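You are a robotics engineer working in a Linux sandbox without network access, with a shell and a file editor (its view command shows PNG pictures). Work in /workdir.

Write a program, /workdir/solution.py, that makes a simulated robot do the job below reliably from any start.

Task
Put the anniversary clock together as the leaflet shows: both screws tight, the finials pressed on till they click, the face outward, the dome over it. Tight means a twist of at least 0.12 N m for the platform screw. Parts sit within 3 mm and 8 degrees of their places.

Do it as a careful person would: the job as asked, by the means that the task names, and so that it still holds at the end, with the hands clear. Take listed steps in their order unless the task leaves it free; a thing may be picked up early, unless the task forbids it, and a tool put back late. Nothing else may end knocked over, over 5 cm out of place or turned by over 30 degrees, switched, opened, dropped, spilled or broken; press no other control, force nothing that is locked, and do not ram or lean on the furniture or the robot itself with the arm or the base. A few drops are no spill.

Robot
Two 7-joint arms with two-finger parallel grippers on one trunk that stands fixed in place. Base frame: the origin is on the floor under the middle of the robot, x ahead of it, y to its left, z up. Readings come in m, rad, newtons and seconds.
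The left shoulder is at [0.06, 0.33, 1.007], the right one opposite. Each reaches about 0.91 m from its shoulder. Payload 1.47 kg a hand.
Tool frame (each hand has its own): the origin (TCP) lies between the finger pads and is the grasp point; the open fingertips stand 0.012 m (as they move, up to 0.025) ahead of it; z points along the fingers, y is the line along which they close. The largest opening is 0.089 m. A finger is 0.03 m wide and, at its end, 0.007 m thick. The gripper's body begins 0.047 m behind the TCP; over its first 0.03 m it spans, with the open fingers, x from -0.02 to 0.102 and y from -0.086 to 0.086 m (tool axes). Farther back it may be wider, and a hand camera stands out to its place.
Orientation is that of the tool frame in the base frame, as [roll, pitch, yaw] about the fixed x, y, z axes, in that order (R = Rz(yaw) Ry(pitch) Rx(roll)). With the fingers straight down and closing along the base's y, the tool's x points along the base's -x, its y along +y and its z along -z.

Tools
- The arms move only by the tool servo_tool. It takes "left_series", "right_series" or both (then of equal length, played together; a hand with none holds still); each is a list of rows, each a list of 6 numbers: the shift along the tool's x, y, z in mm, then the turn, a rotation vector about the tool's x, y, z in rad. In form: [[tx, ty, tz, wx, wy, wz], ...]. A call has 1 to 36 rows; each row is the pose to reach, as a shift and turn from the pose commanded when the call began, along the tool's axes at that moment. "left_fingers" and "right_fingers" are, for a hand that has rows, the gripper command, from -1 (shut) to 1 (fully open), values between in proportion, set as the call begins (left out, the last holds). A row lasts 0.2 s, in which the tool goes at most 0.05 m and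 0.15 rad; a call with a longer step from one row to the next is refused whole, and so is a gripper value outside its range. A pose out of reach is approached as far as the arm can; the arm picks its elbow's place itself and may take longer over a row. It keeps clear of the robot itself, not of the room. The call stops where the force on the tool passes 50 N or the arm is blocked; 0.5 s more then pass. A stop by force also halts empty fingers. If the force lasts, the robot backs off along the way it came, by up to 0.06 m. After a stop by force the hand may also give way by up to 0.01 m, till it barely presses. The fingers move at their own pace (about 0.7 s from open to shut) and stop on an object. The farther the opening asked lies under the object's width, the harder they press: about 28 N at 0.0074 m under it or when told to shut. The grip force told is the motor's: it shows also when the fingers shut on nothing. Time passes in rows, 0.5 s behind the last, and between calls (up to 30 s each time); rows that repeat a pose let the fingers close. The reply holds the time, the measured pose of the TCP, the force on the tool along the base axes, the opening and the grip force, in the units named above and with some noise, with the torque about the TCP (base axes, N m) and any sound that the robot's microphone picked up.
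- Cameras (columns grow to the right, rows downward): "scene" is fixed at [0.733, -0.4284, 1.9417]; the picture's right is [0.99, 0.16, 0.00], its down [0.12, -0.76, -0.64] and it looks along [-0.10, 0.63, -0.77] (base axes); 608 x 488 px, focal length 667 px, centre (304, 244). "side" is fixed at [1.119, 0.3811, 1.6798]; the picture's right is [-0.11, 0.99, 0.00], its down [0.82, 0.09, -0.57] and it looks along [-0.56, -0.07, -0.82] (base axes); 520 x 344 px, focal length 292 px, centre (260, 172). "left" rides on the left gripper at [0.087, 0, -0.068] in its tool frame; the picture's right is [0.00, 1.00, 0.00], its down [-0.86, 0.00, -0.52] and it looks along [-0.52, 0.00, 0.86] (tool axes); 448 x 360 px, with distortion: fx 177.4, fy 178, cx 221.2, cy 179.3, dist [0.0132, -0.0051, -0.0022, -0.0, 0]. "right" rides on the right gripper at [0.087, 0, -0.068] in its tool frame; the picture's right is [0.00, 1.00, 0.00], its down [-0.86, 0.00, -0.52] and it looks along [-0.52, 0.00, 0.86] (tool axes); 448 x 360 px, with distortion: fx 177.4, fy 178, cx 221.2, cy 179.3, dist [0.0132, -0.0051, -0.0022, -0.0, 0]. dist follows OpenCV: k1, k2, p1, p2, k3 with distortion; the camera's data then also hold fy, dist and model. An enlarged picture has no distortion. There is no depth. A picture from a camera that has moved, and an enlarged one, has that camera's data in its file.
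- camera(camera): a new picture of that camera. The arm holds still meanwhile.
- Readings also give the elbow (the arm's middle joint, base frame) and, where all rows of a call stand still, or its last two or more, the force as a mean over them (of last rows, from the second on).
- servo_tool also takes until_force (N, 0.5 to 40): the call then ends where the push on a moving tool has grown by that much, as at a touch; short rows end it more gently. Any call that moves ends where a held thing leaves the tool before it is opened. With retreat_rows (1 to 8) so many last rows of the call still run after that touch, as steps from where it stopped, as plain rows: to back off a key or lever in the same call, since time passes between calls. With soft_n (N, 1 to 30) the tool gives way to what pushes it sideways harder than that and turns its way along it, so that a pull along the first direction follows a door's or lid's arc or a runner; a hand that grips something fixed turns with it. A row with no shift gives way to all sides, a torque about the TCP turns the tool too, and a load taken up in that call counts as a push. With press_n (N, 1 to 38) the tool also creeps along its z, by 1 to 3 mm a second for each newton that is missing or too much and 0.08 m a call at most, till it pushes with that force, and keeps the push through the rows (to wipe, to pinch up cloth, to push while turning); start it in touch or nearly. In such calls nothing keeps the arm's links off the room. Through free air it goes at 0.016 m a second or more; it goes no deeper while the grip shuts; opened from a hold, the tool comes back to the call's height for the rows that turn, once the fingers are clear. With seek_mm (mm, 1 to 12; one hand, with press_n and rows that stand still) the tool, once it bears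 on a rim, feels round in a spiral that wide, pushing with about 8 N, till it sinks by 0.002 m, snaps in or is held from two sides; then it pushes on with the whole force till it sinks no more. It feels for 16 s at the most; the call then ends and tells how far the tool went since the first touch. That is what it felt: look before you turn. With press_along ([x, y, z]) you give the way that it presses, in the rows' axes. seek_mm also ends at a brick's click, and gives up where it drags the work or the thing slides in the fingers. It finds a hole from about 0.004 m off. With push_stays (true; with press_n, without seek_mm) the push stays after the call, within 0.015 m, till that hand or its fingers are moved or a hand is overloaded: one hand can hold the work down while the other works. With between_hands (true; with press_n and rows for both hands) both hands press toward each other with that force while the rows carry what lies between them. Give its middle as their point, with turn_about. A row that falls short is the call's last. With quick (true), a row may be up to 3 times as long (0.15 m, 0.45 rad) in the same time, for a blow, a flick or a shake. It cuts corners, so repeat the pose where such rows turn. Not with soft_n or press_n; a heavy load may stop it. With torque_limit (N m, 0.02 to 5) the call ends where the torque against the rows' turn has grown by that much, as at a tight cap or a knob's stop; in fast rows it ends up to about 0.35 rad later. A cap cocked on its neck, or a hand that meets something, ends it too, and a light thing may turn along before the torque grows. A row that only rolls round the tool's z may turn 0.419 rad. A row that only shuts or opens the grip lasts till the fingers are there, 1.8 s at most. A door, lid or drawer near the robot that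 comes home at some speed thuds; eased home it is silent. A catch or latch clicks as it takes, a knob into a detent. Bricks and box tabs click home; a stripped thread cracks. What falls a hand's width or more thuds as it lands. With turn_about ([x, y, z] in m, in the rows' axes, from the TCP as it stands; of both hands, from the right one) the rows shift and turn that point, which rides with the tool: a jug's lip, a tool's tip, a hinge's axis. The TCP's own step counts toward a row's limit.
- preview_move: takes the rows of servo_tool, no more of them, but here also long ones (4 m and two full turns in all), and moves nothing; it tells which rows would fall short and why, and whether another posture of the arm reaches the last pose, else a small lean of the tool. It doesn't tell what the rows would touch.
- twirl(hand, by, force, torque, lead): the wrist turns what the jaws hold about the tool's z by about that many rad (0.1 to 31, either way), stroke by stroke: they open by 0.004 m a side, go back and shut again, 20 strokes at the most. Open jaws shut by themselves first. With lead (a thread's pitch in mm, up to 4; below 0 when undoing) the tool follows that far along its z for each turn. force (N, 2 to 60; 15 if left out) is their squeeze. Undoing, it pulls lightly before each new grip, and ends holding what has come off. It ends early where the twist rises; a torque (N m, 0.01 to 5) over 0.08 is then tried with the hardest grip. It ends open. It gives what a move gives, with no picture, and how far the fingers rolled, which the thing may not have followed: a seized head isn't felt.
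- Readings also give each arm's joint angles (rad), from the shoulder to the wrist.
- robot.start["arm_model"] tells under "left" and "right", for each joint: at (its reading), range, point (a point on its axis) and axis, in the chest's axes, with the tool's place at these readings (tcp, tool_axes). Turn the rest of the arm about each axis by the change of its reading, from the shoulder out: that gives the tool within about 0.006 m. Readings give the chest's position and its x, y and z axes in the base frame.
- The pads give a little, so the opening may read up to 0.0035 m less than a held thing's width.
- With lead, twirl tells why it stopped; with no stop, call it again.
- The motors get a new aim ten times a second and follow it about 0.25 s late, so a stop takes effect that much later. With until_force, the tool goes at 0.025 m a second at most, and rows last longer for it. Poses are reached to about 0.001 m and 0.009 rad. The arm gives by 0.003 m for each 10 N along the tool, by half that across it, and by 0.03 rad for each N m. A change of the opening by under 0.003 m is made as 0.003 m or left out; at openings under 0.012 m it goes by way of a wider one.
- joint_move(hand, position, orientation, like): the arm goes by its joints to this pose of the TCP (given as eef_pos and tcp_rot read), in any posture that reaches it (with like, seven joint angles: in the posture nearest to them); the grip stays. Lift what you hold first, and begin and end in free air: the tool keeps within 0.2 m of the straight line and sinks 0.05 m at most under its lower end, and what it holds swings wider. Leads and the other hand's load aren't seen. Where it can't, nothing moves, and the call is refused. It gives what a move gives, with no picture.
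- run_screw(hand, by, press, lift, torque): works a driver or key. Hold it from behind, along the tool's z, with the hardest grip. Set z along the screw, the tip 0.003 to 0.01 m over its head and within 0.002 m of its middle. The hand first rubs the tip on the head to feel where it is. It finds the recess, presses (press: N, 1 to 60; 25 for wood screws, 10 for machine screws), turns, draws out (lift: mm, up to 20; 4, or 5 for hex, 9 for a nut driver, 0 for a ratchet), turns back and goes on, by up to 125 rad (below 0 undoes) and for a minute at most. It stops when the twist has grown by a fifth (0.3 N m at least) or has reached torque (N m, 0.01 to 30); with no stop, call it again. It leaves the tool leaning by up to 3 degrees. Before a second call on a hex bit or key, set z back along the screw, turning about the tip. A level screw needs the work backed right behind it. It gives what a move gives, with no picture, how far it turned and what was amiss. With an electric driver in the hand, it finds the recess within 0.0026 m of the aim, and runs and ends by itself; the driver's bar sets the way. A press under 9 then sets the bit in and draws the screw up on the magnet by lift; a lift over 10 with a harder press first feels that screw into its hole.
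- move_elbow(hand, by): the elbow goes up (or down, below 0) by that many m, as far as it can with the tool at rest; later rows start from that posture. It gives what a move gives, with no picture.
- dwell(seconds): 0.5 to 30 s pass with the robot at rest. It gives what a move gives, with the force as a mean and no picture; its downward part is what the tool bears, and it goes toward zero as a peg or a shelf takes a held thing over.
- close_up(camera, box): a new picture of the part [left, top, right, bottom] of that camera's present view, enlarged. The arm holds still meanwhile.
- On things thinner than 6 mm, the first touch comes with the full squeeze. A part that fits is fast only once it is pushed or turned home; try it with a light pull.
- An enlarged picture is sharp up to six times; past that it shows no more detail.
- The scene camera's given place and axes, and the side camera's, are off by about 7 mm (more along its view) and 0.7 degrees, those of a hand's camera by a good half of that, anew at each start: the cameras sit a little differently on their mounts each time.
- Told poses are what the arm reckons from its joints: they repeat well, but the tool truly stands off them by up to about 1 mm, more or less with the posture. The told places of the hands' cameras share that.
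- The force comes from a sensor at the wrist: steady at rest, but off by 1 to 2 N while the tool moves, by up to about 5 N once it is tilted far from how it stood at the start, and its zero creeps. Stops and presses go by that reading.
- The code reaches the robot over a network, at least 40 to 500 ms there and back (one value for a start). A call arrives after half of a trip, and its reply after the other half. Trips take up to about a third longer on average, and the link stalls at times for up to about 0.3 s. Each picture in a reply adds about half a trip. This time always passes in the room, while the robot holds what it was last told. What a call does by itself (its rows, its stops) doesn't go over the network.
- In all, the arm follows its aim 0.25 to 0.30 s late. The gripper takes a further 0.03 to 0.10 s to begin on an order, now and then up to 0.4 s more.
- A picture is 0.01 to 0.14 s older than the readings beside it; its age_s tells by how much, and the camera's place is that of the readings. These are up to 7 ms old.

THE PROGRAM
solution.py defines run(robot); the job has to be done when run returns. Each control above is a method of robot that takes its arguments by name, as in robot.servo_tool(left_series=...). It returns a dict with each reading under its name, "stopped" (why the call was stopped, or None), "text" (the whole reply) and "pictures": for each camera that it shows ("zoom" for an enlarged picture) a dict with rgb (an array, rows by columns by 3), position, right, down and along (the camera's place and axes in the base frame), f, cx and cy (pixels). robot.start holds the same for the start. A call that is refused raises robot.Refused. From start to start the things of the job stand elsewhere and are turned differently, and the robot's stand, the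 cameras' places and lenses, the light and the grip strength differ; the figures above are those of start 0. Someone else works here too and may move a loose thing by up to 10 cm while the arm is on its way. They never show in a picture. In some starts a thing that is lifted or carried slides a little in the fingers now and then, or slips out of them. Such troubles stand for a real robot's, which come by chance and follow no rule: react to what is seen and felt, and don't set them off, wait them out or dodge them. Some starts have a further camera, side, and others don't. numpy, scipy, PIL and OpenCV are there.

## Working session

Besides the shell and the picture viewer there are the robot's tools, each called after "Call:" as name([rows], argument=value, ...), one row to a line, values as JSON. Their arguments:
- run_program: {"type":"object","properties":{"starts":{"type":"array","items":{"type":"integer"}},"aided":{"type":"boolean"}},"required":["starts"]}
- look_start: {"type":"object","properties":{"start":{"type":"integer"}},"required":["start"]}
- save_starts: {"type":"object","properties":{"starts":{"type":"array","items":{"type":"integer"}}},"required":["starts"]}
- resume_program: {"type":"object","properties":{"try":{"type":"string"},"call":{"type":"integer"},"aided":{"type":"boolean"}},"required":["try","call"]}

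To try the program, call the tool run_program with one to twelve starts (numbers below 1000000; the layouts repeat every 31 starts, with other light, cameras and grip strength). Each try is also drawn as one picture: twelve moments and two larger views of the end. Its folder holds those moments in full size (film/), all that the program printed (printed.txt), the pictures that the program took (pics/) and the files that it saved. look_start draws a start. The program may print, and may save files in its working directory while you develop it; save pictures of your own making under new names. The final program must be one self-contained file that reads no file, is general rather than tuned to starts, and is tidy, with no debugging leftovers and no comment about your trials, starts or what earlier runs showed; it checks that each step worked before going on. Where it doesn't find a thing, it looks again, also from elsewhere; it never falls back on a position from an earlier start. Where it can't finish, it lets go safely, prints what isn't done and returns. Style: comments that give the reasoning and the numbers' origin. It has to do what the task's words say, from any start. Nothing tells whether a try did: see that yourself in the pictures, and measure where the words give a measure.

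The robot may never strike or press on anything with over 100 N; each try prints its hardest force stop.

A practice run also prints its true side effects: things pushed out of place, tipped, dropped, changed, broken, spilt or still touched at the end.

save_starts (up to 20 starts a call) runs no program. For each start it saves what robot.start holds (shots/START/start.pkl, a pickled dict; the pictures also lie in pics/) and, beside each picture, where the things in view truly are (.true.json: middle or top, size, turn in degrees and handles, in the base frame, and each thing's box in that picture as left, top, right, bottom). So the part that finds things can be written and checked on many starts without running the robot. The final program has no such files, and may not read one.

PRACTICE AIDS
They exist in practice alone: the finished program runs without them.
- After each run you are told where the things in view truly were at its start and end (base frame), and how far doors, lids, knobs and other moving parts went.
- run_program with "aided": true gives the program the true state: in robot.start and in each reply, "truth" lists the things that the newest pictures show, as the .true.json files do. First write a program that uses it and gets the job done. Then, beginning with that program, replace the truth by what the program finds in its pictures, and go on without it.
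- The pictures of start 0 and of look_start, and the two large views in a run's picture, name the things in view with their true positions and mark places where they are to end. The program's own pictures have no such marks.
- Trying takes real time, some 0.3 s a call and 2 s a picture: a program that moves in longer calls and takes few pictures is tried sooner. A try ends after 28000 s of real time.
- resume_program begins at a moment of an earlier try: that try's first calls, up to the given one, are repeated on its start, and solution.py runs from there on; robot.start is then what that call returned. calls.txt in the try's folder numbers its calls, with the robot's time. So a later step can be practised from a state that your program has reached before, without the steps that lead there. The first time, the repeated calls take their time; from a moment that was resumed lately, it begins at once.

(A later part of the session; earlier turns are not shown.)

```bash
cd /workdir; head -c 29900 src/i_job.py
```

```text
# ---------------------------------------------------------------- the job

class Seat:
    """Where a part goes on its host, and how far above that place it meets its socket, pin or rod (mm)."""

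    def __init__(self, name, host, place, entry, clear=None):
        self.kind, self.host, self.offset = KINDS[name], host, shift(*np.array(place) * MM)
        self.entry, self.clear = entry * MM, (clear or entry) * MM    # from clear up it can move sideways
        self.thing, self.snug, self.tight = None, False, False


def leaflet_steps():
    platform = PLINTH + PILLAR_HEIGHT
    return [Seat("pendulum", "base", (0, 0, PLINTH), 7),
            *[Seat("weight", "pendulum", (x * ARM_PIN, y * ARM_PIN, ARM_TOP), 13.3)
              for x, y in ((1, 1), (-1, -1), (1, -1), (-1, 1))],
            *[Seat("pillar", "base", (s * ROD, 0, PLINTH), ROD_TOP - PLINTH) for s in SIDES],
            Seat("platform", "base", (0, 0, platform), ROD_TOP - platform),
            *[Seat("screw", "base", (s * ROD, 0, platform + PLATFORM_THICK - SHANK), SHANK) for s in SIDES],
            Seat("movement", "platform", (0, 0, PLATFORM_THICK), 8.3),
            *[Seat("finial", "movement", (s * 17, 2, CASE_TOP), 6.5) for s in SIDES],
            Seat("face", "movement", (0, -13, 3), 18.3),
            Seat("dome", "base", (0, 0, LEDGE), PLINTH - LEDGE, 150)]


def laid_level(thing):
    """The same pose for a round part, spun so that its y axis is level: pads then close level on it too."""
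    T = thing.pose
    if thing.kind.round and abs(T[2, 2]) < 0.9995:
        return frame(T[:3, 3], T[:3, 2], UP)
    return T


class Planner(Scout):
    def __init__(self, robot):
        super().__init__(robot)
        self.seats = leaflet_steps()
        self.screws = [seat for seat in self.seats if seat.kind.name == "screw"]
        self.cradle = None    # how the screwdriver lay on its board
        self.detours = 0      # since a part was last fitted; each makes the next one less welcome

    def host(self, seat):
        return next((other.thing for other in self.seats if other.kind.name == seat.host), self.base)

    def goal(self, seat):
        return self.host(seat).pose @ seat.offset

    def takes(self, arm, thing, grips, skew=0.0):
        """With a skew, the fingers come wider open and turned by that much, and swing the part round as they close."""
        about, poses = shift(*thing.middle), laid_level(thing) @ thing.kind.symmetry
        poses = np.concatenate([about @ turn(z=yaw) @ inv(about) @ poses for yaw in {skew, -skew}])
        spare = OPEN_BY + 1.4 * min(thing.solid.radius, 0.025) * np.sin(skew)
        return Stances(arm, self.room(arm, [thing]), grips, poses, 0.04, spare, 10 * skew)

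    def puts(self, arm, things, seat):
        # From low down the camera sees neither pin nor hole.
        grips = [g for g in seat.kind.grips if not g.point[0] and g.camera_high
                 and (seat.kind.name != "screw" or g.axial and g.width < 0.01)]
        turns = spins(2) if seat.kind.name == "movement" else seat.kind.symmetry
        return Stances(arm, self.room(arm, things), grips, self.goal(seat) @ turns, seat.clear + 0.025, LET_GO_BY)

    def spots(self, thing, arms, away_from):
        """Free, flat places on the table where these arms work at ease, and their costs."""
        world = self.world
        radius = max(lengths(apply(rest, thing.solid.points)[:, :2]).max() for rest in thing.kind.rests)
        # Clear of the walls, and no nearer to the table's edge than the boards are: a round part may roll.
        grid = np.array(list(itertools.product(np.arange(radius - 0.6, 0.6 - radius, 0.01),
                                               np.arange(radius - 0.13, 0.25, 0.01), [0])))
        places, rim = apply(world.centre, grid), ConvexHull(world.top).equations
        places[:, 2] = world.ground(places)
        points = Room(world, [thing]).fine
        room = cKDTree(points[:, :2]).query(places[:, :2])[0] - radius
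        tall = cKDTree(points[points[:, 2] > world.table + 0.05, :2]).query(places[:, :2])[0] - radius
        cost = (10 * np.maximum(0.04 - room, 0) + 8 * np.maximum(0.11 - tall, 0) + 5 * np.maximum(-0.06 - grid[:, 1], 0)
                + 10 * np.maximum(np.abs(grid[:, 0]) - 0.4, 0) + 0.5 * lengths(places - thing.middle))
        cost[(room < 0.006) | ((places[:, :2] @ rim[:, :2].T + rim[:, 2]).max(1) > -radius - 0.02)] = np.inf
        for arm in arms:
            cost += 12 * np.maximum(lengths((places - arm.shoulder)[:, :2]) - 0.62 - 2 * radius, 0)
        for other in away_from:    # and off the side from which a hand comes to it
            near = other.middle + np.outer([0, 0.06, 0.12], unit(self.nearer_arm(other.middle).shoulder - other.middle))
            apart = lengths((places[:, None] - near)[..., :2]).min(1)
            cost += 15 * np.maximum(0.06 + 2 * radius + 0.8 * other.solid.radius - apart, 0)
        if away_from:
            cost[lengths((places - thing.middle)[:, :2]) < 0.05] = np.inf
        chosen = []
        for i in np.argsort(cost):
            if len(chosen) < 6 and np.isfinite(cost[i]) and all(norm(places[i] - places[k]) > 0.035 for k in chosen):
                chosen.append(i)
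        return places[chosen], cost[chosen]

    @staticmethod
    def handier_rests(thing):
        """The ways to set a part down that are no worse than its present one, and their costs."""
        kind, now = thing.kind, thing.kind.nearest_rest(thing.pose)
        rests = [(rest, 2.5 * k) for k, rest in enumerate(kind.rests[:now + 1])]
        # The fingers are 31 mm wide, so a small part that is turned far over hangs clear of the table and is let go there.
        if kind.name == "weight" and now:
            rests += [(raised(kind.rests[0], height * MM), height / 8) for height in (5, 8)]
        if kind.name == "screw" and now == 2:
            # The hand can't turn it all the way, but at under 80 degrees its weight tips it onto shank and flange.
            rests = rests[2:] + [(raised(kind.resting(tilt), height * MM), tilt / 12 + height / 12 - 5)
                                 for tilt in (64, 70, 76) for height in (14, 20, 26, 32)]
        return rests

    def staging_plan(self, arm, thing, fitter, away_from=()):
        """Set the part down in a handier rest, or at least at a handier place."""
        kind, rests, options = thing.kind, self.handier_rests(thing), []
        for place, cost in zip(*self.spots(thing, {arm, fitter}, away_from)):
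            to_fitter = unit((fitter.shoulder - place) * [1, 1, 0])
            for (rest, more), yaw, flip in itertools.product(rests, ROUND, spins(min(len(kind.symmetry), 2))):
                pose = shift(*place) @ yaw @ rest @ flip
                # A part that leans or lies is easiest to take with its top toward the shoulder.
                askew = norm(pose[:2, 2]) - pose[:3, 2] @ to_fitter
                unchanged = angle(pose[:3, 2], thing.pose[:3, 2]) < 0.4 and norm(place - thing.middle) < 0.07
                options.append((pose, cost + more + 0.6 * askew + 4 * unchanged))
        if not options:
            return Plan()
        poses, costs = map(np.array, zip(*options))
        puts, plan = Stances(arm, self.room(arm, [thing]), kind.grips, poses, 0.03, LET_GO_BY, costs), Plan()
        swings = abs(thing.pose[2, 2]) < 0.99 if kind.round else kind.name != "platform"    # that one is too long
        for skew in (0, 0.3, 0.55):
            if plan.cost > costs.min() + 10 * skew + 2 and (not skew or swings):
                plan = cheapest([plan, best_plan(thing, self.takes(arm, thing, kind.grips, skew), puts)])
        return plan

    def plan(self, arms, things, seats):
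        """The next carry. Of like parts the most awkward goes first, while it still has the choice of seats.

        It goes straight to a seat if that is nearly as easy as the seat allows; else it is set down for a better grip.
        """
        puts = {(arm, seat): self.puts(arm, things, seat) for arm in self.arms for seat in seats}
        ideal, plans = cheapest(best_plan(None, put) for put in puts.values()), []
        for thing in things:
            takes = {arm: self.takes(arm, thing, puts[arm, seats[0]].grips) for arm in arms}
            plan = cheapest(best_plan(thing, takes[arm], puts[arm, seat], seat=seat) for arm in arms for seat in seats)
            if ideal.arm and plan.cost > ideal.cost + 2 + self.detours:
                detour = cheapest(self.staging_plan(arm, thing, ideal.arm) for arm in arms)
                detour.cost += ideal.cost + 1
                plan = detour if detour.cost + self.detours < plan.cost else plan
            plans.append(plan)
        plan = max(plans, key=lambda plan: plan.cost if plan.arm else 0)
        self.note("plan", seats[0].kind.name, ideal.arm and ideal.arm.name, ideal.cost, plan.arm and plan.arm.name, plan.cost,
                  "direct" if plan.seat else "staged", plan.grip and to_row(inv(plan.grip.pose)) * 1000)
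        return plan

    def aside_plan(self, arms, thing, wanted):
        """Out of the way of the wanted part above all, and of the clock and the other loose parts."""
        others = [other for other in self.world.parts if not other.host and other is not thing]
        return cheapest(self.staging_plan(arm, thing, arm, [wanted] + others) for arm in arms)

    def hindrance(self, thing, planning, cost):
        """A loose neighbour that, put aside, makes a plan much cheaper; alone if possible, else as the first of several."""
        parts = self.world.parts
        near = sorted((other for other in parts if not other.host and other not in (self.base, thing)),
                      key=lambda other: norm((other.middle - thing.middle)[:2]) - 1.8 * other.solid.radius)[:3]
        asides = [plan for other in near for plan in [self.aside_plan(self.arms, other, thing)] if plan.arm]
        for gone, aside in itertools.product(([], [plan.thing for plan in asides]), asides):
            self.world.parts = [other for other in parts if other not in gone + [aside.thing]]
            self.world.parts.append(part(aside.thing.kind.name, aside.put))
            freed = planning(self.arms, [thing]).cost
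            self.world.parts = parts
            self.note("without", aside.thing.kind.name, len(gone), cost, freed)
            if freed < cost - 3:
                return aside.thing
        return None

    def driver_plan(self, arms, driver):
        """How to take the driver and give it a stroke on each screw that is still to be tightened; with one hand if it can."""
        def strokes(arm, grips):
            return [Strokes(arm, self.room(arm, [driver]), grips, raised(self.goal(seat), 0.006) @ ROUND, 0.012, 0)
                    for seat in self.screws if not seat.tight]

        # With the camera on the handle's side, the handle would hide the blade.
        grips, plans = [g for g in driver.kind.grips if g.camera_high and g.pose[2, 0] < 0], []
        for arm in arms:
            passing = best_plan(driver, self.takes(arm, driver, BY_NECK))
            passing.passes_to = best_plan(driver, *strokes(self.other(arm), FROM_BEHIND))
            passing.cost += passing.passes_to.cost + 1
            plans += [passing, best_plan(driver, self.takes(arm, driver, grips), *strokes(arm, grips))]
        plan = cheapest([Plan()] + plans)
        self.note("plan driver", plan.arm and plan.arm.name, plan.cost, plan.passes_to and plan.passes_to.cost, plan.grip and to_row(inv(plan.grip.pose)) * 1000)
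        return plan

    def stowing_plan(self, arms, driver):
        grips, home = driver.kind.grips, self.world.boards[1].pose @ self.cradle
        return cheapest(best_plan(driver, self.takes(arm, driver, grips),
                                  Stances(arm, self.room(arm, [driver]), grips, home @ ROUND, 0.03, LET_GO_BY))
                        for arm in arms)


class Fitter(Planner):
    HARD = 7    # a plan's cost from which it has several tight spots

    def take(self, things, planning, clearings=2):
        """Choose a part and a grip, look closely, choose the grip again by what was seen, and pick the part up."""
        if not things:
            raise Trouble("the part is nowhere to be seen")
        first = planning(self.arms, things)
        thing = first.thing or things[0]
        views = self.examine(first.arm or self.nearer_arm(thing.middle), thing)
        if thing.solid is SCREWDRIVER and self.cradle is None:
            self.cradle = inv(self.world.boards[1].pose) @ thing.pose
        plan = planning([first.arm], [thing]) if first.arm else first
        if plan.cost > first.cost + 1 or not plan.arm:
            plan = planning(self.arms, [thing])
        other = clearings and plan.cost > self.HARD and self.hindrance(thing, planning, plan.cost)
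        if other:
            aside = self.take([other], lambda arms, _: self.aside_plan(arms, other, thing), 0)
            self.set_down(aside.arm, aside.put)
            return self.take([thing], planning, clearings - 1)
        if not plan.arm:
            raise Trouble(f"no hand can take the {thing.kind.name} as it lies")
        self.pick(plan, views)
        return plan

    def bring(self, seats):
        """One carry: to one of these like seats, or to a place for a better grip."""
        if len(self.loose(seats[0].kind)) < len(seats) and self.search_seats(seats):
            return
        if seats[0].kind.name == "platform":
            self.sight_rods()
        plan = self.take(self.loose(seats[0].kind), lambda arms, things: self.plan(arms, things, seats))
        if plan.seat:
            self.insert(plan.arm, plan.seat)
            self.detours = 0
        else:
            self.set_down(plan.arm, plan.put)
            self.detours += 1

    def search_seats(self, seats):
        """A part that is missing from the table may have dropped onto its place. Returns whether one sits there well."""
        for seat in seats:
            goal, views = self.goal(seat), []
            thing = part(seat.kind.name, goal)
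            for _ in range(2):
                views.append(self.look(self.nearer_arm(thing.middle), thing.middle, thing.solid.radius + 0.004, views))
            thing.pose, share = max((self.refit(thing, views, FREE, 2 * MM, raised(goal, lift))
                                     for lift in np.arange(0, min(seat.entry, 0.012) + 0.003, 0.003)), key=lambda fitted: fitted[1])
            self.note("on seat", thing, thing.pose, views, share, to_row(inv(goal) @ thing.pose) * 1000)
            if share > 0.55 and all(norm(other.middle - thing.middle) > 0.005 for other in self.loose(seat.kind)):
                self.world.parts.append(thing)
                off = (thing.pose - goal)[:3, 3]
                if (norm(off[:2]) < 1.2 * MM and angle(thing.pose[:3, 2], UP) < 0.1
                        and off[2] < (SHANK + 0.3 if seat in self.screws else 2) * MM):
                    thing.pose, thing.host, seat.thing = goal, self.host(seat), thing
                    return True
        return False

    def glimpse(self, arm, point, radius):
        view = self.snap(arm, point, radius)
        view.hidden_by += [(thing.solid, view.tool @ pose) for thing, pose in filter(None, [arm.held])]
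        return view

    def measure_host(self, arm, seat):
        """Fit what this seat is on in the held part's own view, so that the camera's errors cancel."""
        base, host = self.base, self.host(seat)
        if host.solid in (BASE, PENDULUM):    # from higher seats the base is hidden
            # Only its rods tell how the round base is turned, and the pillars hide them.
            bare = not any(other.thing for other in self.seats if other.kind.name == "pillar")
            self.follow(arm, base, [0, 0, 0.035], 0.085, [0.002, 0.002, 2e-4, 1e-3, 1e-3, 0.02 if bare else 5e-4])
        if host is not base:
            doubt = [6e-4, 6e-4, 2e-4, 0.003, 0.003, 0.06] if host.solid is PENDULUM else [0.001, 0.001, 2e-4, 0.003, 0.003, 0.02]
            self.follow(arm, host, host.solid.middle * [1, 1, 0.7], host.solid.radius * 0.85, doubt)

    def follow(self, arm, thing, place, radius, doubt):
        view = self.glimpse(arm, apply(thing.pose, place), radius)
        pose, share = self.refit(thing, [view], belief(doubt), 2.5 * MM)
        self.note("host", thing, pose, [view], share, to_row(inv(thing.pose) @ pose) * 1000)
        if share < 0.27:
            raise Trouble(f"the {thing.kind.name} is not where it was")
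        self.world.shift_with_load(thing, pose)

    def sight_mark(self, arm, seat):
        """By how much a seat's pin, its rod's end or the screw in that is off its believed place; None if it doesn't show."""
        solid, guess = FINIAL_PIN if seat.kind.name == "finial" else SCREW if seat.snug else ROD_END, self.goal(seat)
        view = self.glimpse(arm, apply(guess, solid.middle), 0.015)
        prior = belief([0.002, 0.002, 1e-5, 1e-4, 1e-4, 1e-4])
        pose, share = max((fit(solid, shift(x, y) @ guess, [view], prior, reach=1.5 * MM)
                           for x in (0, -0.002, 0.002) for y in (0, -0.002, 0.002)), key=lambda fitted: fitted[1])
        self.note("mark", Thing(solid, guess), pose, [view], share, (pose - guess)[:3, 3] * 1000)
        return (pose - guess)[:3, 3] if share > 0.5 else None

    def aim_at(self, arm, seats):
        """Correct the clock's place by a close look at one rod or pin, and its turn too by a look at both rods."""
        offs = [self.sight_mark(arm, seat) for seat in seats]
        if any(off is None for off in offs):
            raise Trouble(f"the {seats[0].kind.name}'s place is not where it was")
        across = (self.goal(seats[-1]) - self.goal(seats[0]))[:3, 3]
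        yaw = np.cross(across, offs[-1] - offs[0])[2] / (2 * ROD * MM) ** 2
        self.world.shift_with_load(self.base, shift(*np.mean(offs, axis=0)) @ self.base.pose @ turn(z=yaw))

    def sight_rods(self):
        """With an empty hand right over the clock, both rods show between the fingers."""
        top = apply(self.base.pose, [0, 0, ROD_TOP * MM + 0.04])
        arm, T = min(((arm, frame(top, -UP, s * self.base.pose[:3, 0])) for arm in self.arms for s in SIDES),
                     key=lambda pair: pair[0].strain(pair[1], 1) + norm(pair[0].pose[:3, 3] - top))
        self.travel(arm, T, opening=FULL_OPENING)
        self.measure_host(arm, self.screws[0])
        self.aim_at(arm, self.screws)

    def line_up(self, arm, goal):
        """Come straight down to a pose. The joints stick by up to 0.7 mm, but hardly sideways after such a move."""
        thing, pose = arm.held
        ends = apply(pose, [(s * ROD * MM * (thing.solid is PLATFORM), 0, 0) for s in SIDES])
        for patience in (0.25, 0.3, 0.35, 0.45, 0.6):
            self.move(arm, raised(goal, 0.008), goal, step=0.008)
            off = apply(arm.pose, ends) - apply(goal, ends)
            self.note("line up", off[0] * 1000)
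            if lengths(off[:, :2]).max() < patience * MM:
                break

    def insert(self, arm, seat):
        thing, name, spin = arm.held[0], seat.kind.name, inv(self.goal(seat)) @ arm.plan.put

        def tool(height):
            return shift(*nudge[:2], height) @ self.goal(seat) @ spin @ inv(arm.held[1])

        def look():
            self.in_hand(arm)
            self.measure_host(arm, seat)
            if name in ("screw", "finial"):
                self.aim_at(arm, [seat])

        nudge = np.zeros(3)
        self.travel(arm, tool(seat.clear + 0.025), tool(seat.clear + 0.012))
        self.link.sounds = ""
        if seat.clear > seat.entry:
            look()
            self.line_up(arm, tool(seat.clear + 0.003))
            self.move(arm, tool(seat.entry + 0.012), step=5 * MM, until_force=5)
        # Holes and pins have about 0.6 mm of play; after two misses, places that far aside are tried all round.
        for nudge in [nudge, nudge] + [0.7 * MM * level(k * np.pi / 3) for k in (0, 3, 1, 4, 2, 5)]:
            look()
            self.line_up(arm, tool(seat.entry + 0.003))
            self.feel_hold(arm)
            if (self.stand if name == "screw" else self.lower)(arm, seat, tool):
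                break
            self.move(arm, raised(arm.aim, seat.entry + 0.012 - self.short_by(arm, tool)), step=0.008)
        else:
            self.move(arm, tool(seat.clear + 0.025), step=0.015)
            raise Trouble(f"the {name} does not go onto its place")
        self.let_go(arm)
        thing.pose, thing.host, seat.thing = self.goal(seat) @ spin, self.host(seat), thing
        seat.snug = name == "finial" and self.link.clicked
        if name != "screw":
            self.confirm(arm, seat)

    @staticmethod
    def short_by(arm, tool):
        return arm.pose[2, 3] - tool(0)[2, 3]

    def lower(self, arm, seat, tool):
        """Down onto the seat: gently, then firmly enough for a chamfer to guide the part, then feeling round.

        A part that is well on its pin or in its socket counts as put on: let go, it finds its own way down,
        while lifting it again would pull out what it is stuck on.
        """
        well_on, touched, unloaded = max(seat.entry - 0.004, 1.5 * MM), False, arm.reading("force")[2]
        for force in (4, 9):
            poses = [arm.aim]
            for height, step in ((seat.entry - 0.004, 1.2 * MM), (0.002, 5 * MM), (-0.004 - 0.0003 * force, MM)):
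                if height < self.short_by(arm, tool) - MM:
                    poses += between(poses[-1], tool(height), step)
            touched = bool(arm.play(poses[1:], until_force=force)) or touched
            self.note("lowered", touched, (arm.pose[:3, 3] - tool(0)[:3, 3]) * 1000, arm.reading("force"))
            # After a touch the arm gives way a little, so a seated part reads up to 1.5 mm high.
            if self.short_by(arm, tool) < min(well_on, 2.2 * MM):
                return touched
            if seat.kind.name == "platform":    # a firm push on one end would only tilt it between the pads
                return self.swirl(arm, seat, tool, unloaded)
        if self.short_by(arm, tool) > well_on:
            why = arm.play([arm.aim] * 2, press_n=8, seek_mm=2, press_along=[float(v) for v in -arm.pose[2, :3]])
            self.note("sought", why, (arm.pose[:3, 3] - tool(0)[:3, 3]) * 1000, arm.reading("force"))
        return self.short_by(arm, tool) < well_on

    def swirl(self, arm, seat, tool, unloaded):
        """The platform has to meet both rods at once. Under a light push it is led round and turned to and fro."""
        seated = max(seat.entry / 2, self.short_by(arm, tool) - 0.85 * seat.entry)
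        for radius in (0.6, 1.0, 1.4, 1.0):
            middle = raised(tool(0) @ arm.held[1], self.short_by(arm, tool))
            poses = [shift(*radius * MM * level(way)) @ middle @ turn(z=0.014 * radius * np.sin(2.5 * way)) @ inv(arm.held[1])
                     for way in np.linspace(0, 4 * np.pi, 24)]
            arm.play(poses, press_n=max(unloaded + 3, 1), press_along=[float(v) for v in -arm.pose[2, :3]])
            self.note("swirled", radius, (arm.pose[:3, 3] - tool(0)[:3, 3]) * 1000, arm.reading("force"), unloaded)
            if self.short_by(arm, tool) < seated:
                return True
        return False

    def press_home(self, seat):
        """Press on the finial's point with the end of a finger, harder and harder, till it clicks."""
        point = np.array([0, 0, FINIAL.high[2]])
        grips = [Grip(shift(*point) @ turn(y=np.pi + lean) @ shift(0, s * FINGER_END, -fingertip(0)), point, 0, 8 * abs(lean))
                 for lean in (0, 0.1, -0.1, 0.2, -0.2) for s in SIDES]
        plan = cheapest(best_plan(None, Stances(arm, self.room(arm, [seat.thing]), grips, self.goal(seat) @ ROUND, 0.012, 0))
                        for arm in self.arms)
        if not plan.arm:
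            raise Trouble("no hand reaches the finial")
        arm, spin = plan.arm, inv(self.goal(seat)) @ plan.put

        def tool(height):
            return raised(self.goal(seat) @ spin @ plan.grip.pose, height)

        self.travel(arm, tool(0.02), tool(0.012), opening=0)
        self.measure_host(arm, seat)
        self.move(arm, tool(0.012), tool(0.008), step=0.004)
        self.link.sounds = ""
        arm.go(tool(-0.003), step=MM, until_force=2)
        self.note("touched", plan.cost, (arm.pose[:3, 3] - tool(0)[:3, 3]) * 1000, arm.reading("force"), arm.opening)
        # Under load the arm gives sideways too, which would cock the finial on its pin; so each step steers back.
        end, pushed = apply(inv(plan.grip.pose), point), np.zeros(3)
        first = apply(arm.pose, end)
        for k in range(1, 30):
            drift = apply(arm.pose, end) - first
            if self.link.clicked or arm.reading("force")[2] > 43 or norm(drift) > 4 * MM:
                break
            step = np.r_[pushed[:2] / (k + 1) - drift[:2], -0.7 * MM]
            arm.nudge(step)
            pushed += step
            self.note("pressed", pushed * 1000, (apply(arm.pose, end) - first) * 1000, arm.reading("force"))
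        arm.nudge(0.002 * UP - pushed)
        self.move(arm, raised(arm.aim, 0.025), step=0.008)
        seat.snug = self.link.clicked
        self.confirm(arm, seat)

    def confirm(self, arm, seat):
        """See that the part has come to sit in its place; if not, it counts as loose again."""
        thing, views = seat.thing, []
        for prior in (belief([0.001, 0.001, 0.001, 0.02, 0.02, 0.03]), FREE, FREE):
            views.append(self.look(arm, thing.middle, thing.solid.radius, views) if views
                         else self.snap(arm, thing.middle, thing.solid.radius + 0.008))
            pose, share = self.refit(thing, views, prior, 2 * MM)
            off, tilt = norm(apply(pose, thing.solid.middle) - thing.middle), angle(pose[:3, 2], thing.pose[:3, 2])
            self.note("confirm", thing, pose, views[-1:], share, to_row(inv(thing.pose) @ pose) * 1000)
            if thing.solid is DOME:    # its height hardly shows from above, but was felt
                off = norm((pose - thing.pose)[:2, 3])
            if share > 0.4 and off < 2.2 * MM and (tilt < 0.06 or thing.solid is WEIGHT) and (
                    thing.solid is not PLATFORM or all(self.sight_mark(arm, screw) is not None for screw in self.screws)):
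                return
        thing.pose, thing.host, seat.thing = pose, None, None
        if share < 0.4:
            raise Trouble(f"the {seat.kind.name} has not stayed in its place")

    # ------------------------------------------------------------ the screws

    def stand(self, arm, seat, tool):
        """Stand the screw in the mouth of its rod; it goes in by a millimetre or so, and must then be turned."""
        touched = arm.go(tool(-0.001), step=0.8 * MM, until_force=3)
        self.note("stood", bool(touched), (arm.pose[:3, 3] - tool(0)[:3, 3]) * 1000, arm.reading("force"))
        return touched and self.short_by(arm, tool) < SHANK * MM + 1.2 * MM

    def run_down(self, seat):
        """Turn the screw with the fingertips till its flange meets the platform."""
        top, along = apply(self.goal(seat), [0, 0, SHANK * MM]), self.goal(seat)[:3, 0]
        arm, T = min(((arm, frame(top, -UP, s * along)) for arm in self.arms for s in SIDES),
                     key=lambda pair: pair[0].strain(raised(pair[1], 0.04), 1) + norm(pair[0].pose[:3, 3] - top))

        def tool(height, opening):
            return raised(T, height + fingertip(opening))

        # The head's straight flank is only 2 mm high, so the tips first feel for the platform beside it.
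        self.travel(arm, tool(0.03, 0.018), tool(0.012, 0.018), opening=0.018)
        self.move(arm, tool(0.004, 0.018), step=0.004)
        why = arm.go(tool(-0.003, 0.018), step=0.8 * MM, until_force=2)
        floor = (arm.pose[:3, 3] - tool(0, arm.opening)[:3, 3])[2]
        self.note("platform at", bool(why), floor * 1000, arm.opening, arm.reading("force"))
        self.move(arm, tool(floor + 0.01, 0.009), tool(floor + 0.0034, 0.009), step=0.004)
        arm.grip(0)
        self.note("head", arm.opening, (arm.pose[:3, 3] - tool(floor, arm.opening)[:3, 3]) * 1000, arm.reading("force"))
        if abs(arm.opening - 0.009) > 1.5 * MM:
            seat.thing.host = seat.thing = None
            raise Trouble("the screw does not stand in its hole")
        for _ in range(7):
            why = arm.use("twirl", hand=arm.name, by=2 * np.pi, lead=0.8, force=20, torque=0.05)
            self.note("twirled", why, arm.opening, (arm.pose[:3, 3] - tool(floor, 0.009)[:3, 3]) * 1000, arm.twist(arm.pose))
            if why:
                break
        arm.grip(0.018)
        self.move(arm, raised(arm.aim, 0.01), raised(arm.aim, 0.04), step=0.015)
        seat.snug = bool(why)

    def tighten(self):
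        plan = self.take(self.loose(KINDS["screwdriver"]), lambda arms, things: self.driver_plan(arms, things[0]))
        arm, loose = self.hand_over(plan.arm) if plan.passes_to else plan.arm, [seat for seat in self.screws if not seat.tight]
        for seat, start in zip(loose, arm.plan.poses[-len(loose):]):
            self.drive(arm, seat, start)
        self.put_back(arm)

    def stowed(self):
        home = self.world.boards[1].pose @ self.cradle
        return any(norm(driver.middle - apply(home, driver.solid.middle)) < 0.015
                   and angle(driver.pose[:3, 2], home[:3, 2]) < 0.25 for driver in self.loose(KINDS["screwdriver"]))

    def stow(self):
        plan = self.take(self.loose(KINDS["screwdriver"]), lambda arms, things: self.stowing_plan(arms, things[0]))
        self.set_down(plan.arm, plan.put)

    @staticmethod
    def load_on_tip(arm):
        """Force and torque at the driver's tip in the tool's axes, in which the sensor's bias stays the same."""
        force, torque = (arm.reading(key) @ arm.pose[:3, :3] for key in ("force", "ft_torqu
```

```bash
cd /workdir; tail -c +29901 src/i_job.py; cat /tmp/t10.log
```

```text
e"))
        return np.r_[force, torque - np.cross(arm.held[1][:3, 3], force)]

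    def feel_length(self, arm, seat, tool):
        """One camera doesn't tell how far the tip stands out; a touch on the platform beside the screw does."""
        beside = shift(*0.35 * (self.base.pose - self.goal(seat))[:2, 3]) @ tool((SHANK * MM - SCREW.high[2]))
        self.move(arm, raised(beside, 0.016), raised(beside, 0.007), step=0.008)
        unloaded = arm.reading("force")[2]
        if not arm.go(raised(beside, -0.007), step=MM, until_force=2):
            raise Trouble("the driver's tip does not meet the platform")
        arm.play([arm.aim] * 6, press_n=max(unloaded + 3, 1), press_along=[float(v) for v in -arm.pose[2, :3]])
        longer = (arm.pose - beside)[2, 3]
        self.note("length", longer * 1000, arm.reading("force"), unloaded)
        arm.held = arm.held[0], arm.held[1] @ shift(z=-longer)
        self.move(arm, raised(arm.aim, 0.016), step=0.006)

    def drive(self, arm, seat, start):
        spin = inv(raised(self.goal(seat), 0.006)) @ start

        def tool(height):
            return raised(self.goal(seat) @ spin @ inv(arm.held[1]), SCREW.high[2] + height)

        self.travel(arm, tool(0.03), tool(0.012))
        self.sight_blade(arm)
        self.measure_host(arm, seat)
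        self.feel_length(arm, seat, tool)
        for _ in range(5):
            for _ in range(2):
                self.move(arm, tool(0.012))
                self.sight_blade(arm)
            self.aim_at(arm, [seat])
            self.line_up(arm, tool(0.003))
            self.link.call("dwell", seconds=1)
            zero = self.load_on_tip(arm)
            arm.go(tool(-0.006), step=MM, until_force=3)
            seat.tight = self.stroke(arm, apply(self.goal(seat), [0, 0, SCREW.high[2]]), zero)
            self.move(arm, raised(arm.aim, 0.006), raised(arm.aim, 0.016), step=0.004)
            if seat.tight:
                return
        raise Trouble("the screw does not get tight")

    def stroke(self, arm, head, zero):
        """Press the tip on the head and turn. Within a quarter turn its wings drop in; then the twist must rise."""
        tip, axis = arm.held[1][:3, 3], arm.held[1][:3, 2]
        unloaded = (arm.pose[:3, :3] @ zero[:3])[2]
        for press, step in [(3, 0), (6, 0), (9, 0)] + [(9, 0.13)] * 14:
            off = apply(arm.pose, tip) - head
            if norm(off[:2]) > 3.5 * MM or off[2] < -6 * MM:
                return False
            # Under load the arm gives sideways, which would swing the driver between the pads; so each step steers back.
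            row = np.r_[-0.8 * (off * [1, 1, 0]) @ arm.pose[:3, :3] / MM, -step * axis]
            arm.use("servo_tool", **{f"{arm.name}_series": [(row * k / 3).tolist() for k in (1, 2, 3)]},
                    press_n=max(unloaded + press, 1), press_along=(-axis).tolist(), turn_about=tip.tolist(), push_stays=True)
            self.note("stroke", (apply(arm.pose, tip) - head) * 1000, self.load_on_tip(arm)[:3] - zero[:3], (self.load_on_tip(arm) - zero)[3:] @ axis)
            # Well over the 0.12 N m asked for; at 0.3 N m the whole clock would begin to turn.
            if (self.load_on_tip(arm) - zero)[3:] @ axis > 0.21:
                return True
        return False


class Job(Fitter):
    TRIES = 9    # for each step; a part may need three carries even when nothing goes wrong

    def undone(self):
        """What is still to do, in the leaflet's order: (words, action)."""
        for name, like in itertools.groupby(self.seats, lambda seat: seat.kind.name):
            like = list(like)
            free = [seat for seat in like if not seat.thing]
            for number, seat in enumerate(like, 1):
                if seat.thing and not seat.snug and name == "screw":
                    yield f"run down screw {number}", functools.partial(self.run_down, seat)
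                if seat.thing and not seat.snug and name == "finial":
                    yield f"press finial {number} home", functools.partial(self.press_home, seat)
            if free:
                yield f"fit the {name} ({len(free)} to go)", functools.partial(self.bring, free)
            if name == "screw" and not all(screw.tight for screw in self.screws):
                yield "tighten the screws", self.tighten
        if self.cradle is not None and not self.stowed():
            yield "put the screwdriver back", self.stow

    def work(self):
        """After any trouble the hands are freed and the table is surveyed anew; if it goes on, from other sides."""
        tries, troubles, surveyed = collections.Counter(), 0, False
        for words, action in iter(lambda: next(self.undone(), None), None):
            tries[words] += 1
            if tries[words] > self.TRIES:
                return
            self.note("step", words)
            try:
                if not self.world:
                    self.glance()
                if not surveyed:
                    self.survey(afresh=troubles > 1)
                    surveyed = True
                action()
                troubles = 0
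            except Trouble as trouble:
                print(f"While trying to {words}: {trouble}.")
                troubles, surveyed = troubles + 1, False
                if self.world:
                    self.free_hands()

    def finish(self):
        if self.world:
            self.free_hands()
            for arm in self.arms:
                with contextlib.suppress(Trouble):
                    self.park(arm)
        left = [words for words, _ in self.undone()]
        print("Not done: " + "; ".join(left) + "." if left else "The clock is put together.")


def run(robot):
    job = Job(robot)
    try:
        job.work()
    finally:
        job.finish()
0: lean -35 drv l3.0 lean -35 5s
1: dome l3.0(t0>0 h0 [643. 601.]) meet [ 560.   -0. 1000.] [-0.   0.7  0.7] [-0.2, 1.9] lean -0 drv l2.8 lean -0 meet [ 560.   -0. 1000.] [-0.   0.7  0.7] [-0.2, 1.9] 5s
2: meet [ 560.   -0. 1000.] [-0.   0.7  0.7] [-0.2, 1.9] lean -0 drv l2.9 lean -0 meet [ 560.   -0. 1000.] [-0.   0.7  0.7] [-0.2, 1.9] 3s
```

```bash
cd /workdir; sleep 60; cat /tmp/t10.log; ps aux | grep -c t10; cat src/d_vision.py
```

```text
0: lean -35 drv l3.0 lean -35 5s
1: dome l3.0(t0>0 h0 [643. 601.]) meet [ 560.   -0. 1000.] [-0.   0.7  0.7] [-0.2, 1.9] lean -0 drv l2.8 lean -0 meet [ 560.   -0. 1000.] [-0.   0.7  0.7] [-0.2, 1.9] 5s
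2: meet [ 560.   -0. 1000.] [-0.   0.7  0.7] [-0.2, 1.9] lean -0 drv l2.9 lean -0 meet [ 560.   -0. 1000.] [-0.   0.7  0.7] [-0.2, 1.9] 3s
5: dome l3.2(t0>0 h0 [610. 607.]) meet [ 560.   80. 1000.] [-0.   0.7  0.7] [-0.1, 2.0] lean 10 drv l3.7 lean 10 meet [ 560.   80. 1000.] [-0.   0.7  0.7] [-0.1, 2.0] 14s
6: dome r3.1(t0>0 h0 [ 614. -449.]) meet [ 560.   80. 1000.] [-0.   0.7  0.7] [-0.1, 2.0] lean 10 drv l3.5 lean 10 meet [ 560.   80. 1000.] [-0.   0.7  0.7] [-0.1, 2.0] 9s
8: dome r3.1(t0>0 h0 [783.  -8.]) meet [560.  -0. 999.] [-0.   0.7  0.7] [-0.2, 1.9] lean -0 drv l3.2 lean -0 meet [560.  -0. 999.] [-0.   0.7  0.7] [-0.2, 1.9] 12s
9: meet [ 560.   80. 1000.] [-0.   0.7  0.7] [-0.1, 2.0] lean 10 drv l3.6 lean 10 meet [ 560.   80. 1000.] [-0.   0.7  0.7] [-0.1, 2.0] 4s
11: dome l2.8(t0>0 h0 [758. 590.]) meet [ 560.   -0. 1000.] [-0.   0.7  0.7] [-0.2, 1.9] lean -0 drv l2.9 lean -0 meet [ 560.   -0. 1000.] [-0.   0.7  0.7] [-0.2, 1.9] 7s
12: meet [ 560.   80. 1000.] [-0.   0.7  0.7] [-0.1, 2.0] lean 10 drv l3.4 lean 10 meet [ 560.   80. 1000.] [-0.   0.7  0.7] [-0.1, 2.0] 3s
13: lean -45 drv l3.3 lean -45 3s
15: meet [ 560.   -0. 1000.] [-0.   0.7  0.7] [-0.2, 1.9] lean -0 drv l2.8 lean -0 meet [ 560.   -0. 1000.] [-0.   0.7  0.7] [-0.2, 1.9] 2s
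16: dome l3.1(t0>0 h0 [624. 602.]) meet [ 560.   80. 1000.] [-0.   0.7  0.7] [-0.1, 2.0] lean 10 drv l3.8 lean 10 meet [ 560.   80. 1000.] [-0.   0.7  0.7] [-0.1, 2.0] 11s
1
# ---------------------------------------------------------------- pictures and fitting solids to them

class View:
    """An undistorted picture. told is the camera's pose as the robot gives it; eye.offset corrects it."""

    def __init__(self, picture, eye, hidden_by=()):
        self.eye, self.hidden_by = eye, list(hidden_by)
        self.f, self.centre = picture["f"], np.array([picture["cx"], picture["cy"]])
        self.told = frame(picture["position"], picture["along"], np.asarray(picture["right"], float))
        self.tool, self.rgb = self.told @ inv(CAMERA_MOUNT), picture["rgb"]
        self.size = np.array(self.rgb.shape[1::-1])
        self.smooth = cv2.GaussianBlur(self.rgb.astype(np.float32), (0, 0), 0.8)
        r, g, b = cv2.split(self.smooth)
        # Ratios, so that shade leaves the two hues alone; the constants keep near-black quiet.
        self.tones = cv2.merge([(g - b) / (g + b + 16), np.log(g + 16) / 4, (r - g) / (r + g + 16)])

    @property
    def pose(self):
        return self.told @ self.eye.offset

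    def pixels(self, points):
        """Pixels of points that are given in the camera's frame."""
        return self.centre + self.f * points[..., :2] / np.maximum(points[..., 2:], 1e-3)

    def project(self, points):
        return self.pixels(apply(inv(self.pose), points))

    def rays(self, pixels):
        d = np.c_[(np.atleast_2d(pixels) - self.centre) / self.f, np.ones(len(np.atleast_2d(pixels)))]
        return d / np.linalg.norm(d, axis=1, keepdims=True) @ self.pose[:3, :3].T

    def on_plane(self, pixels, z):
        rays, origin = self.rays(pixels), self.pose[:3, 3]
        return origin + rays * ((z - origin[2]) / np.minimum(rays[:, 2:], -1e-6))

    def inside(self, pixels, margin=0):
        return ((pixels >= margin) & (pixels <= self.size - 1 - margin)).all(-1)


class Eye:
    """How a camera truly sits on its mount, and how red the bare table looks to it."""

    def __init__(self):
        self.offset, self.table_red = np.eye(4), 0.0


def first_hits(view, pixels, placed):
    """For each pixel the nearest of the (solid, pose) pairs' pieces: its running number, stuff and distance."""
    rays, origin = view.rays(pixels), view.pose[:3, 3]
    depth, stuff = [np.full(len(rays), 1e3)], [NOTHING]
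    for solid, T in placed:
        local_origin, local_rays = apply(inv(T), origin), rays @ T[:3, :3]
        # A countersunk mouth lies a little inside its piece, and still shows.
        depth += [p.entry(local_origin, local_rays) - 2 * MM * (p.stuff == HOLE) for p in solid.pieces]
        stuff += [p.stuff for p in solid.pieces]
    nearest = np.argmin(depth, axis=0)
    return nearest - 1, np.array(stuff)[nearest], np.min(depth, axis=0)


def outline(view, solid, T, others, spacing):
    """Visible points on the borders of a solid's pieces: place, outward normal, stuff within and without."""
    to_camera = inv(view.pose) @ T
    places, normals, owners = [], [], []
    for k, piece in enumerate(solid.pieces):
        uv = view.pixels(apply(to_camera, piece.points))
        ring = cv2.convexHull(uv.astype(np.float32), returnPoints=False)[:, 0]
        after = np.roll(ring, -1)
        sides = uv[after] - uv[ring]
        lengths = np.maximum(np.hypot(*sides.T), 1e-9)
        ends = np.cumsum(lengths)
        s = np.linspace(0, ends[-1], int(np.clip(ends[-1] / spacing, 8, 400)), endpoint=False) + 0.5
        i = np.minimum(np.searchsorted(ends, s), len(ring) - 1)
        share = (1 - (ends[i] - s) / lengths[i])[:, None]
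        places.append(piece.points[ring[i]] * (1 - share) + piece.points[after[i]] * share)
        normals.append(sides[i, ::-1] * [1, -1] / lengths[i, None])
        owners.append(np.full(len(s), k))
    places, normals, owners = np.vstack(places), np.vstack(normals), np.concatenate(owners)
    uv = view.pixels(apply(to_camera, places))
    keep = view.inside(uv, 3)
    places, normals, owners, uv = places[keep], normals[keep], owners[keep], uv[keep]
    n = len(uv)
    piece, stuff, depth = first_hits(view, np.vstack([uv - normals, uv + 2 * normals]),
                                     [(solid, T), *others, *view.hidden_by])
    foreign_in_front = (piece[n:] >= len(solid.pieces)) & (depth[n:] < depth[:n] + 2 * MM)
    shows = (stuff[:n] != stuff[n:]) | (depth[n:] > depth[:n] + 6 * MM) & (piece[n:] >= len(solid.pieces))
    keep = (piece[:n] == owners) & shows & (stuff[:n] != OTHER) & ~foreign_in_front
    return places[keep], normals[keep], stuff[:n][keep], stuff[n:][keep]


def edge_strength(change, within, without):
    """How well each outward change of (yellow, light, red) suits a border between these stuffs."""
    yellow, light, red = change[..., 0], change[..., 1], change[..., 2]
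    any_change = np.sqrt(yellow ** 2 + light ** 2 + red ** 2)
    within, without = within[:, None], without[:, None]
    return np.select(
        [within == without, within == HOLE, without == HOLE, within == BRASS, within == BLACK, within == BLUE,
         without == BRASS, (within == WOOD) & (without == BLUE)],
        [any_change / 2, light, -light, -yellow, light, yellow, yellow, -yellow], any_change)


def changes_across(image, uv, normals, steps):
    """How the image changes along each normal at these steps (pixels), as a mean of three lanes."""
    steps = np.r_[steps[0] - 1, steps, steps[-1] + 1]
    profile = 0
    for aside in (-1.2, 0, 1.2):
        at = (uv + aside * normals[:, ::-1] * [1, -1])[:, None] + steps[:, None] * normals[:, None]
        profile = profile + cv2.remap(image, at.astype(np.float32), None, cv2.INTER_LINEAR,
                                      borderMode=cv2.BORDER_REPLICATE) / 3
    return profile[:, 2:] - profile[:, :-2]


def best_peak(strength, steps, merit):
    """Place (to a fraction of a step) and height of each row's peak of highest merit."""
    a, b, c = strength[:, :-2], strength[:, 1:-1], strength[:, 2:]
    merit = np.where((b >= a) & (b > c), merit[:, 1:-1], 0)
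    i, k = np.arange(len(strength)), merit.argmax(1)
    a, b, c = a[i, k], b[i, k], c[i, k]
    fine = np.clip(0.5 * (a - c) / np.minimum(a - 2 * b + c, -1e-9), -0.5, 0.5)
    return steps[1:-1][k] + fine, np.where(merit[i, k] > 0, b, 0)


def find_edges(view, uv, normals, within, without, reach):
    """Offset (pixels, along the normal) and strength of the likeliest edge within reach of each point."""
    steps = np.arange(-reach - 1, reach + 2.0)
    strength = edge_strength(changes_across(view.tones, uv, normals, steps), within, without)
    # Strong edges count alike (0.08 is a clear one), so that of two the nearer is taken.
    offset, strength = best_peak(strength, steps, np.tanh(strength / 0.08) * np.exp(-0.8 * (steps / reach) ** 2))
    # Ratios draw a blurred edge toward its dark side, so its exact place is taken from the plain
    # colours: for brass from the blue, of which brass has little in light and shade alike.
    steps = np.arange(-3.0, 4.0)
    change = changes_across(view.smooth, uv + offset[:, None] * normals, normals, steps)
    plain = np.where(((within == BRASS) & (without != BRASS))[:, None], change[..., 2], np.linalg.norm(change, axis=2))
    fine, height = best_peak(plain, steps, plain)
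    return offset + np.where(height > 4, fine, 0), strength


def edge_equations(view, T, border, reach):
    """Residuals, weights and their derivatives by the solid's pose and by the camera's offset."""
    places, normals, within, without = border
    to_camera = inv(view.pose) @ T
    P = apply(to_camera, places)
    uv = view.pixels(P)
    offset, strength = find_edges(view, uv, normals, within, without, reach)
    slope = np.c_[normals, -((uv - view.centre) * normals).sum(1) / view.f] * view.f / P[:, 2:]
    local = slope @ to_camera[:3, :3]
    weight = np.clip((strength - 0.012) / 0.04, 0, 1)
    return offset, weight, np.c_[local, np.cross(places, local)], -np.c_[slope, np.cross(P, slope)]


def pixels_per_metre(view, point):
    return view.f / max(apply(inv(view.pose), point)[2], 0.02)


def belief(doubt, axes=np.eye(4)):
    """Inverse covariance of a solid's pose, from doubts (m, rad) in axes that are given in the solid's frame."""
    R, p = axes[:3, :3].T, axes[:3, 3]
    A = np.block([[R, R @ np.cross(np.eye(3), p).T], [np.zeros((3, 3)), R]]) / np.asarray(doubt)[:, None]
    return A.T @ A


FREE = belief([0.005, 0.005, 0.005, 0.3, 0.3, 0.3])
FLAT = belief([0.005, 0.005, 0.005, 1e-3, 1e-3, 0.3])


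def weighed_edges(view, T, solid, border, reach, progress):
    """Edge equations of one view, looking less far for edges as the fit goes on.

    All points of a view err together by about 0.06 mm or 0.2 pixels, however many there are.
    """
    scale = pixels_per_metre(view, apply(T, solid.middle))
    far = max(reach * scale, 3)
    span = int(min(far * (3 / far) ** progress, 40))
    offset, weight, by_pose, by_eye = edge_equations(view, T, border, span)
    found = (np.abs(offset) < max(1.5, 0.25 * MM * scale)) & (weight > 0.15)
    weight = weight / (1 + (offset / (0.3 * span)) ** 2) * 2 / (max(len(weight), 40) * max(0.2, 6e-5 * scale) ** 2)
    return offset, weight, by_pose, by_eye, found


def fit(solid, T, views, prior=FREE, others=(), reach=3 * MM, rounds=4, spacing=5):
    """Move a solid from T till its outline lies on the edges in the views.

    Returns the pose, and the share of the outline that has an edge under it.
    """
    guess, share = T, 0.0
    for k in range(rounds):
        borders = [(v, outline(v, solid, T, others, spacing)) for v in views]
        borders = [(v, b) for v, b in borders if len(b[0]) > 3]
        if not borders:
            return T, 0.0
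        for _ in range(3):
            H, g, hits = prior.copy(), -prior @ to_row(inv(guess) @ T), []
            for view, border in borders:
                offset, weight, J, _, found = weighed_edges(view, T, solid, border, reach, k / max(rounds - 1, 1))
                H += J.T @ (J * weight[:, None])
                g += J.T @ (weight * offset)
                hits.append(found)
            T = T @ from_row(np.linalg.solve(H, g))
            share = float(np.concatenate(hits).mean())
    return T, share


def dial_shows(view, T, others):
    """From 1 if the side of the face in view has the colour that it should have at this pose, to -1 if it has the other's."""
    facing = unit(view.pose[:3, 3] - apply(T, FACE.middle)) @ -T[:3, 1]
    disc = [(x, -1.5 * np.sign(facing), 27 + z) for x in range(-14, 15, 2) for z in range(-14, 15, 2)]
    pixels = view.project(apply(T, np.array(disc) * MM))
    piece = first_hits(view, pixels, [(FACE, T), *others, *view.hidden_by])[0]
    pixels = pixels[view.inside(pixels) & (piece >= 0) & (piece < len(FACE.pieces))].astype(int)
    # Yellowness is about 0 on the white dial and 0.4 on brass.
    whiteness = np.clip((0.2 - view.tones[pixels[:, 1], pixels[:, 0], 0]) / 0.12, -1, 1)
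    return facing * whiteness.sum() / len(disc)


class Sighting:
    """A solid, its pose as far as it is known, and views that show it."""

    def __init__(self, solid, pose, prior, views):
        self.solid, self.pose, self.guess, self.prior, self.views = solid, pose, pose, prior, views


def calibrate(sightings, reach, rounds=6):
    """Fit the cameras' offsets on their mounts together with the poses of things that they saw."""
    eyes = list({view.eye: None for sighting in sightings for view in sighting.views})
    slot = {unknown: np.arange(6 * k, 6 * k + 6) for k, unknown in enumerate(eyes + sightings)}
    mount = belief([0.004, 0.004, 0.006, 0.007, 0.007, 0.007])
    for k in range(rounds):
        H, g = np.zeros((6 * len(slot),) * 2), np.zeros(6 * len(slot))
        for unknown, prior, error in ([(eye, mount, eye.offset) for eye in eyes]
                                      + [(s, s.prior, inv(s.guess) @ s.pose) for s in sightings]):
            H[np.ix_(slot[unknown], slot[unknown])], g[slot[unknown]] = prior, -prior @ to_row(error)
        for s in sightings:
            for view in s.views:
                border = outline(view, s.solid, s.pose, (), 6)
                if len(border[0]) > 3:
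                    offset, weight, by_pose, by_eye, _ = weighed_edges(view, s.pose, s.solid, border, reach,
                                                                       k / (rounds - 1))
                    J, both = np.c_[by_pose, by_eye], np.r_[slot[s], slot[view.eye]]
                    H[np.ix_(both, both)] += J.T @ (J * weight[:, None])
                    g[both] += J.T @ (weight * offset)
        step = np.linalg.solve(H, g)
        for s in sightings:
            s.pose = s.pose @ from_row(step[slot[s]])
        for eye in eyes:
            eye.offset = eye.offset @ from_row(step[slot[eye]])
```

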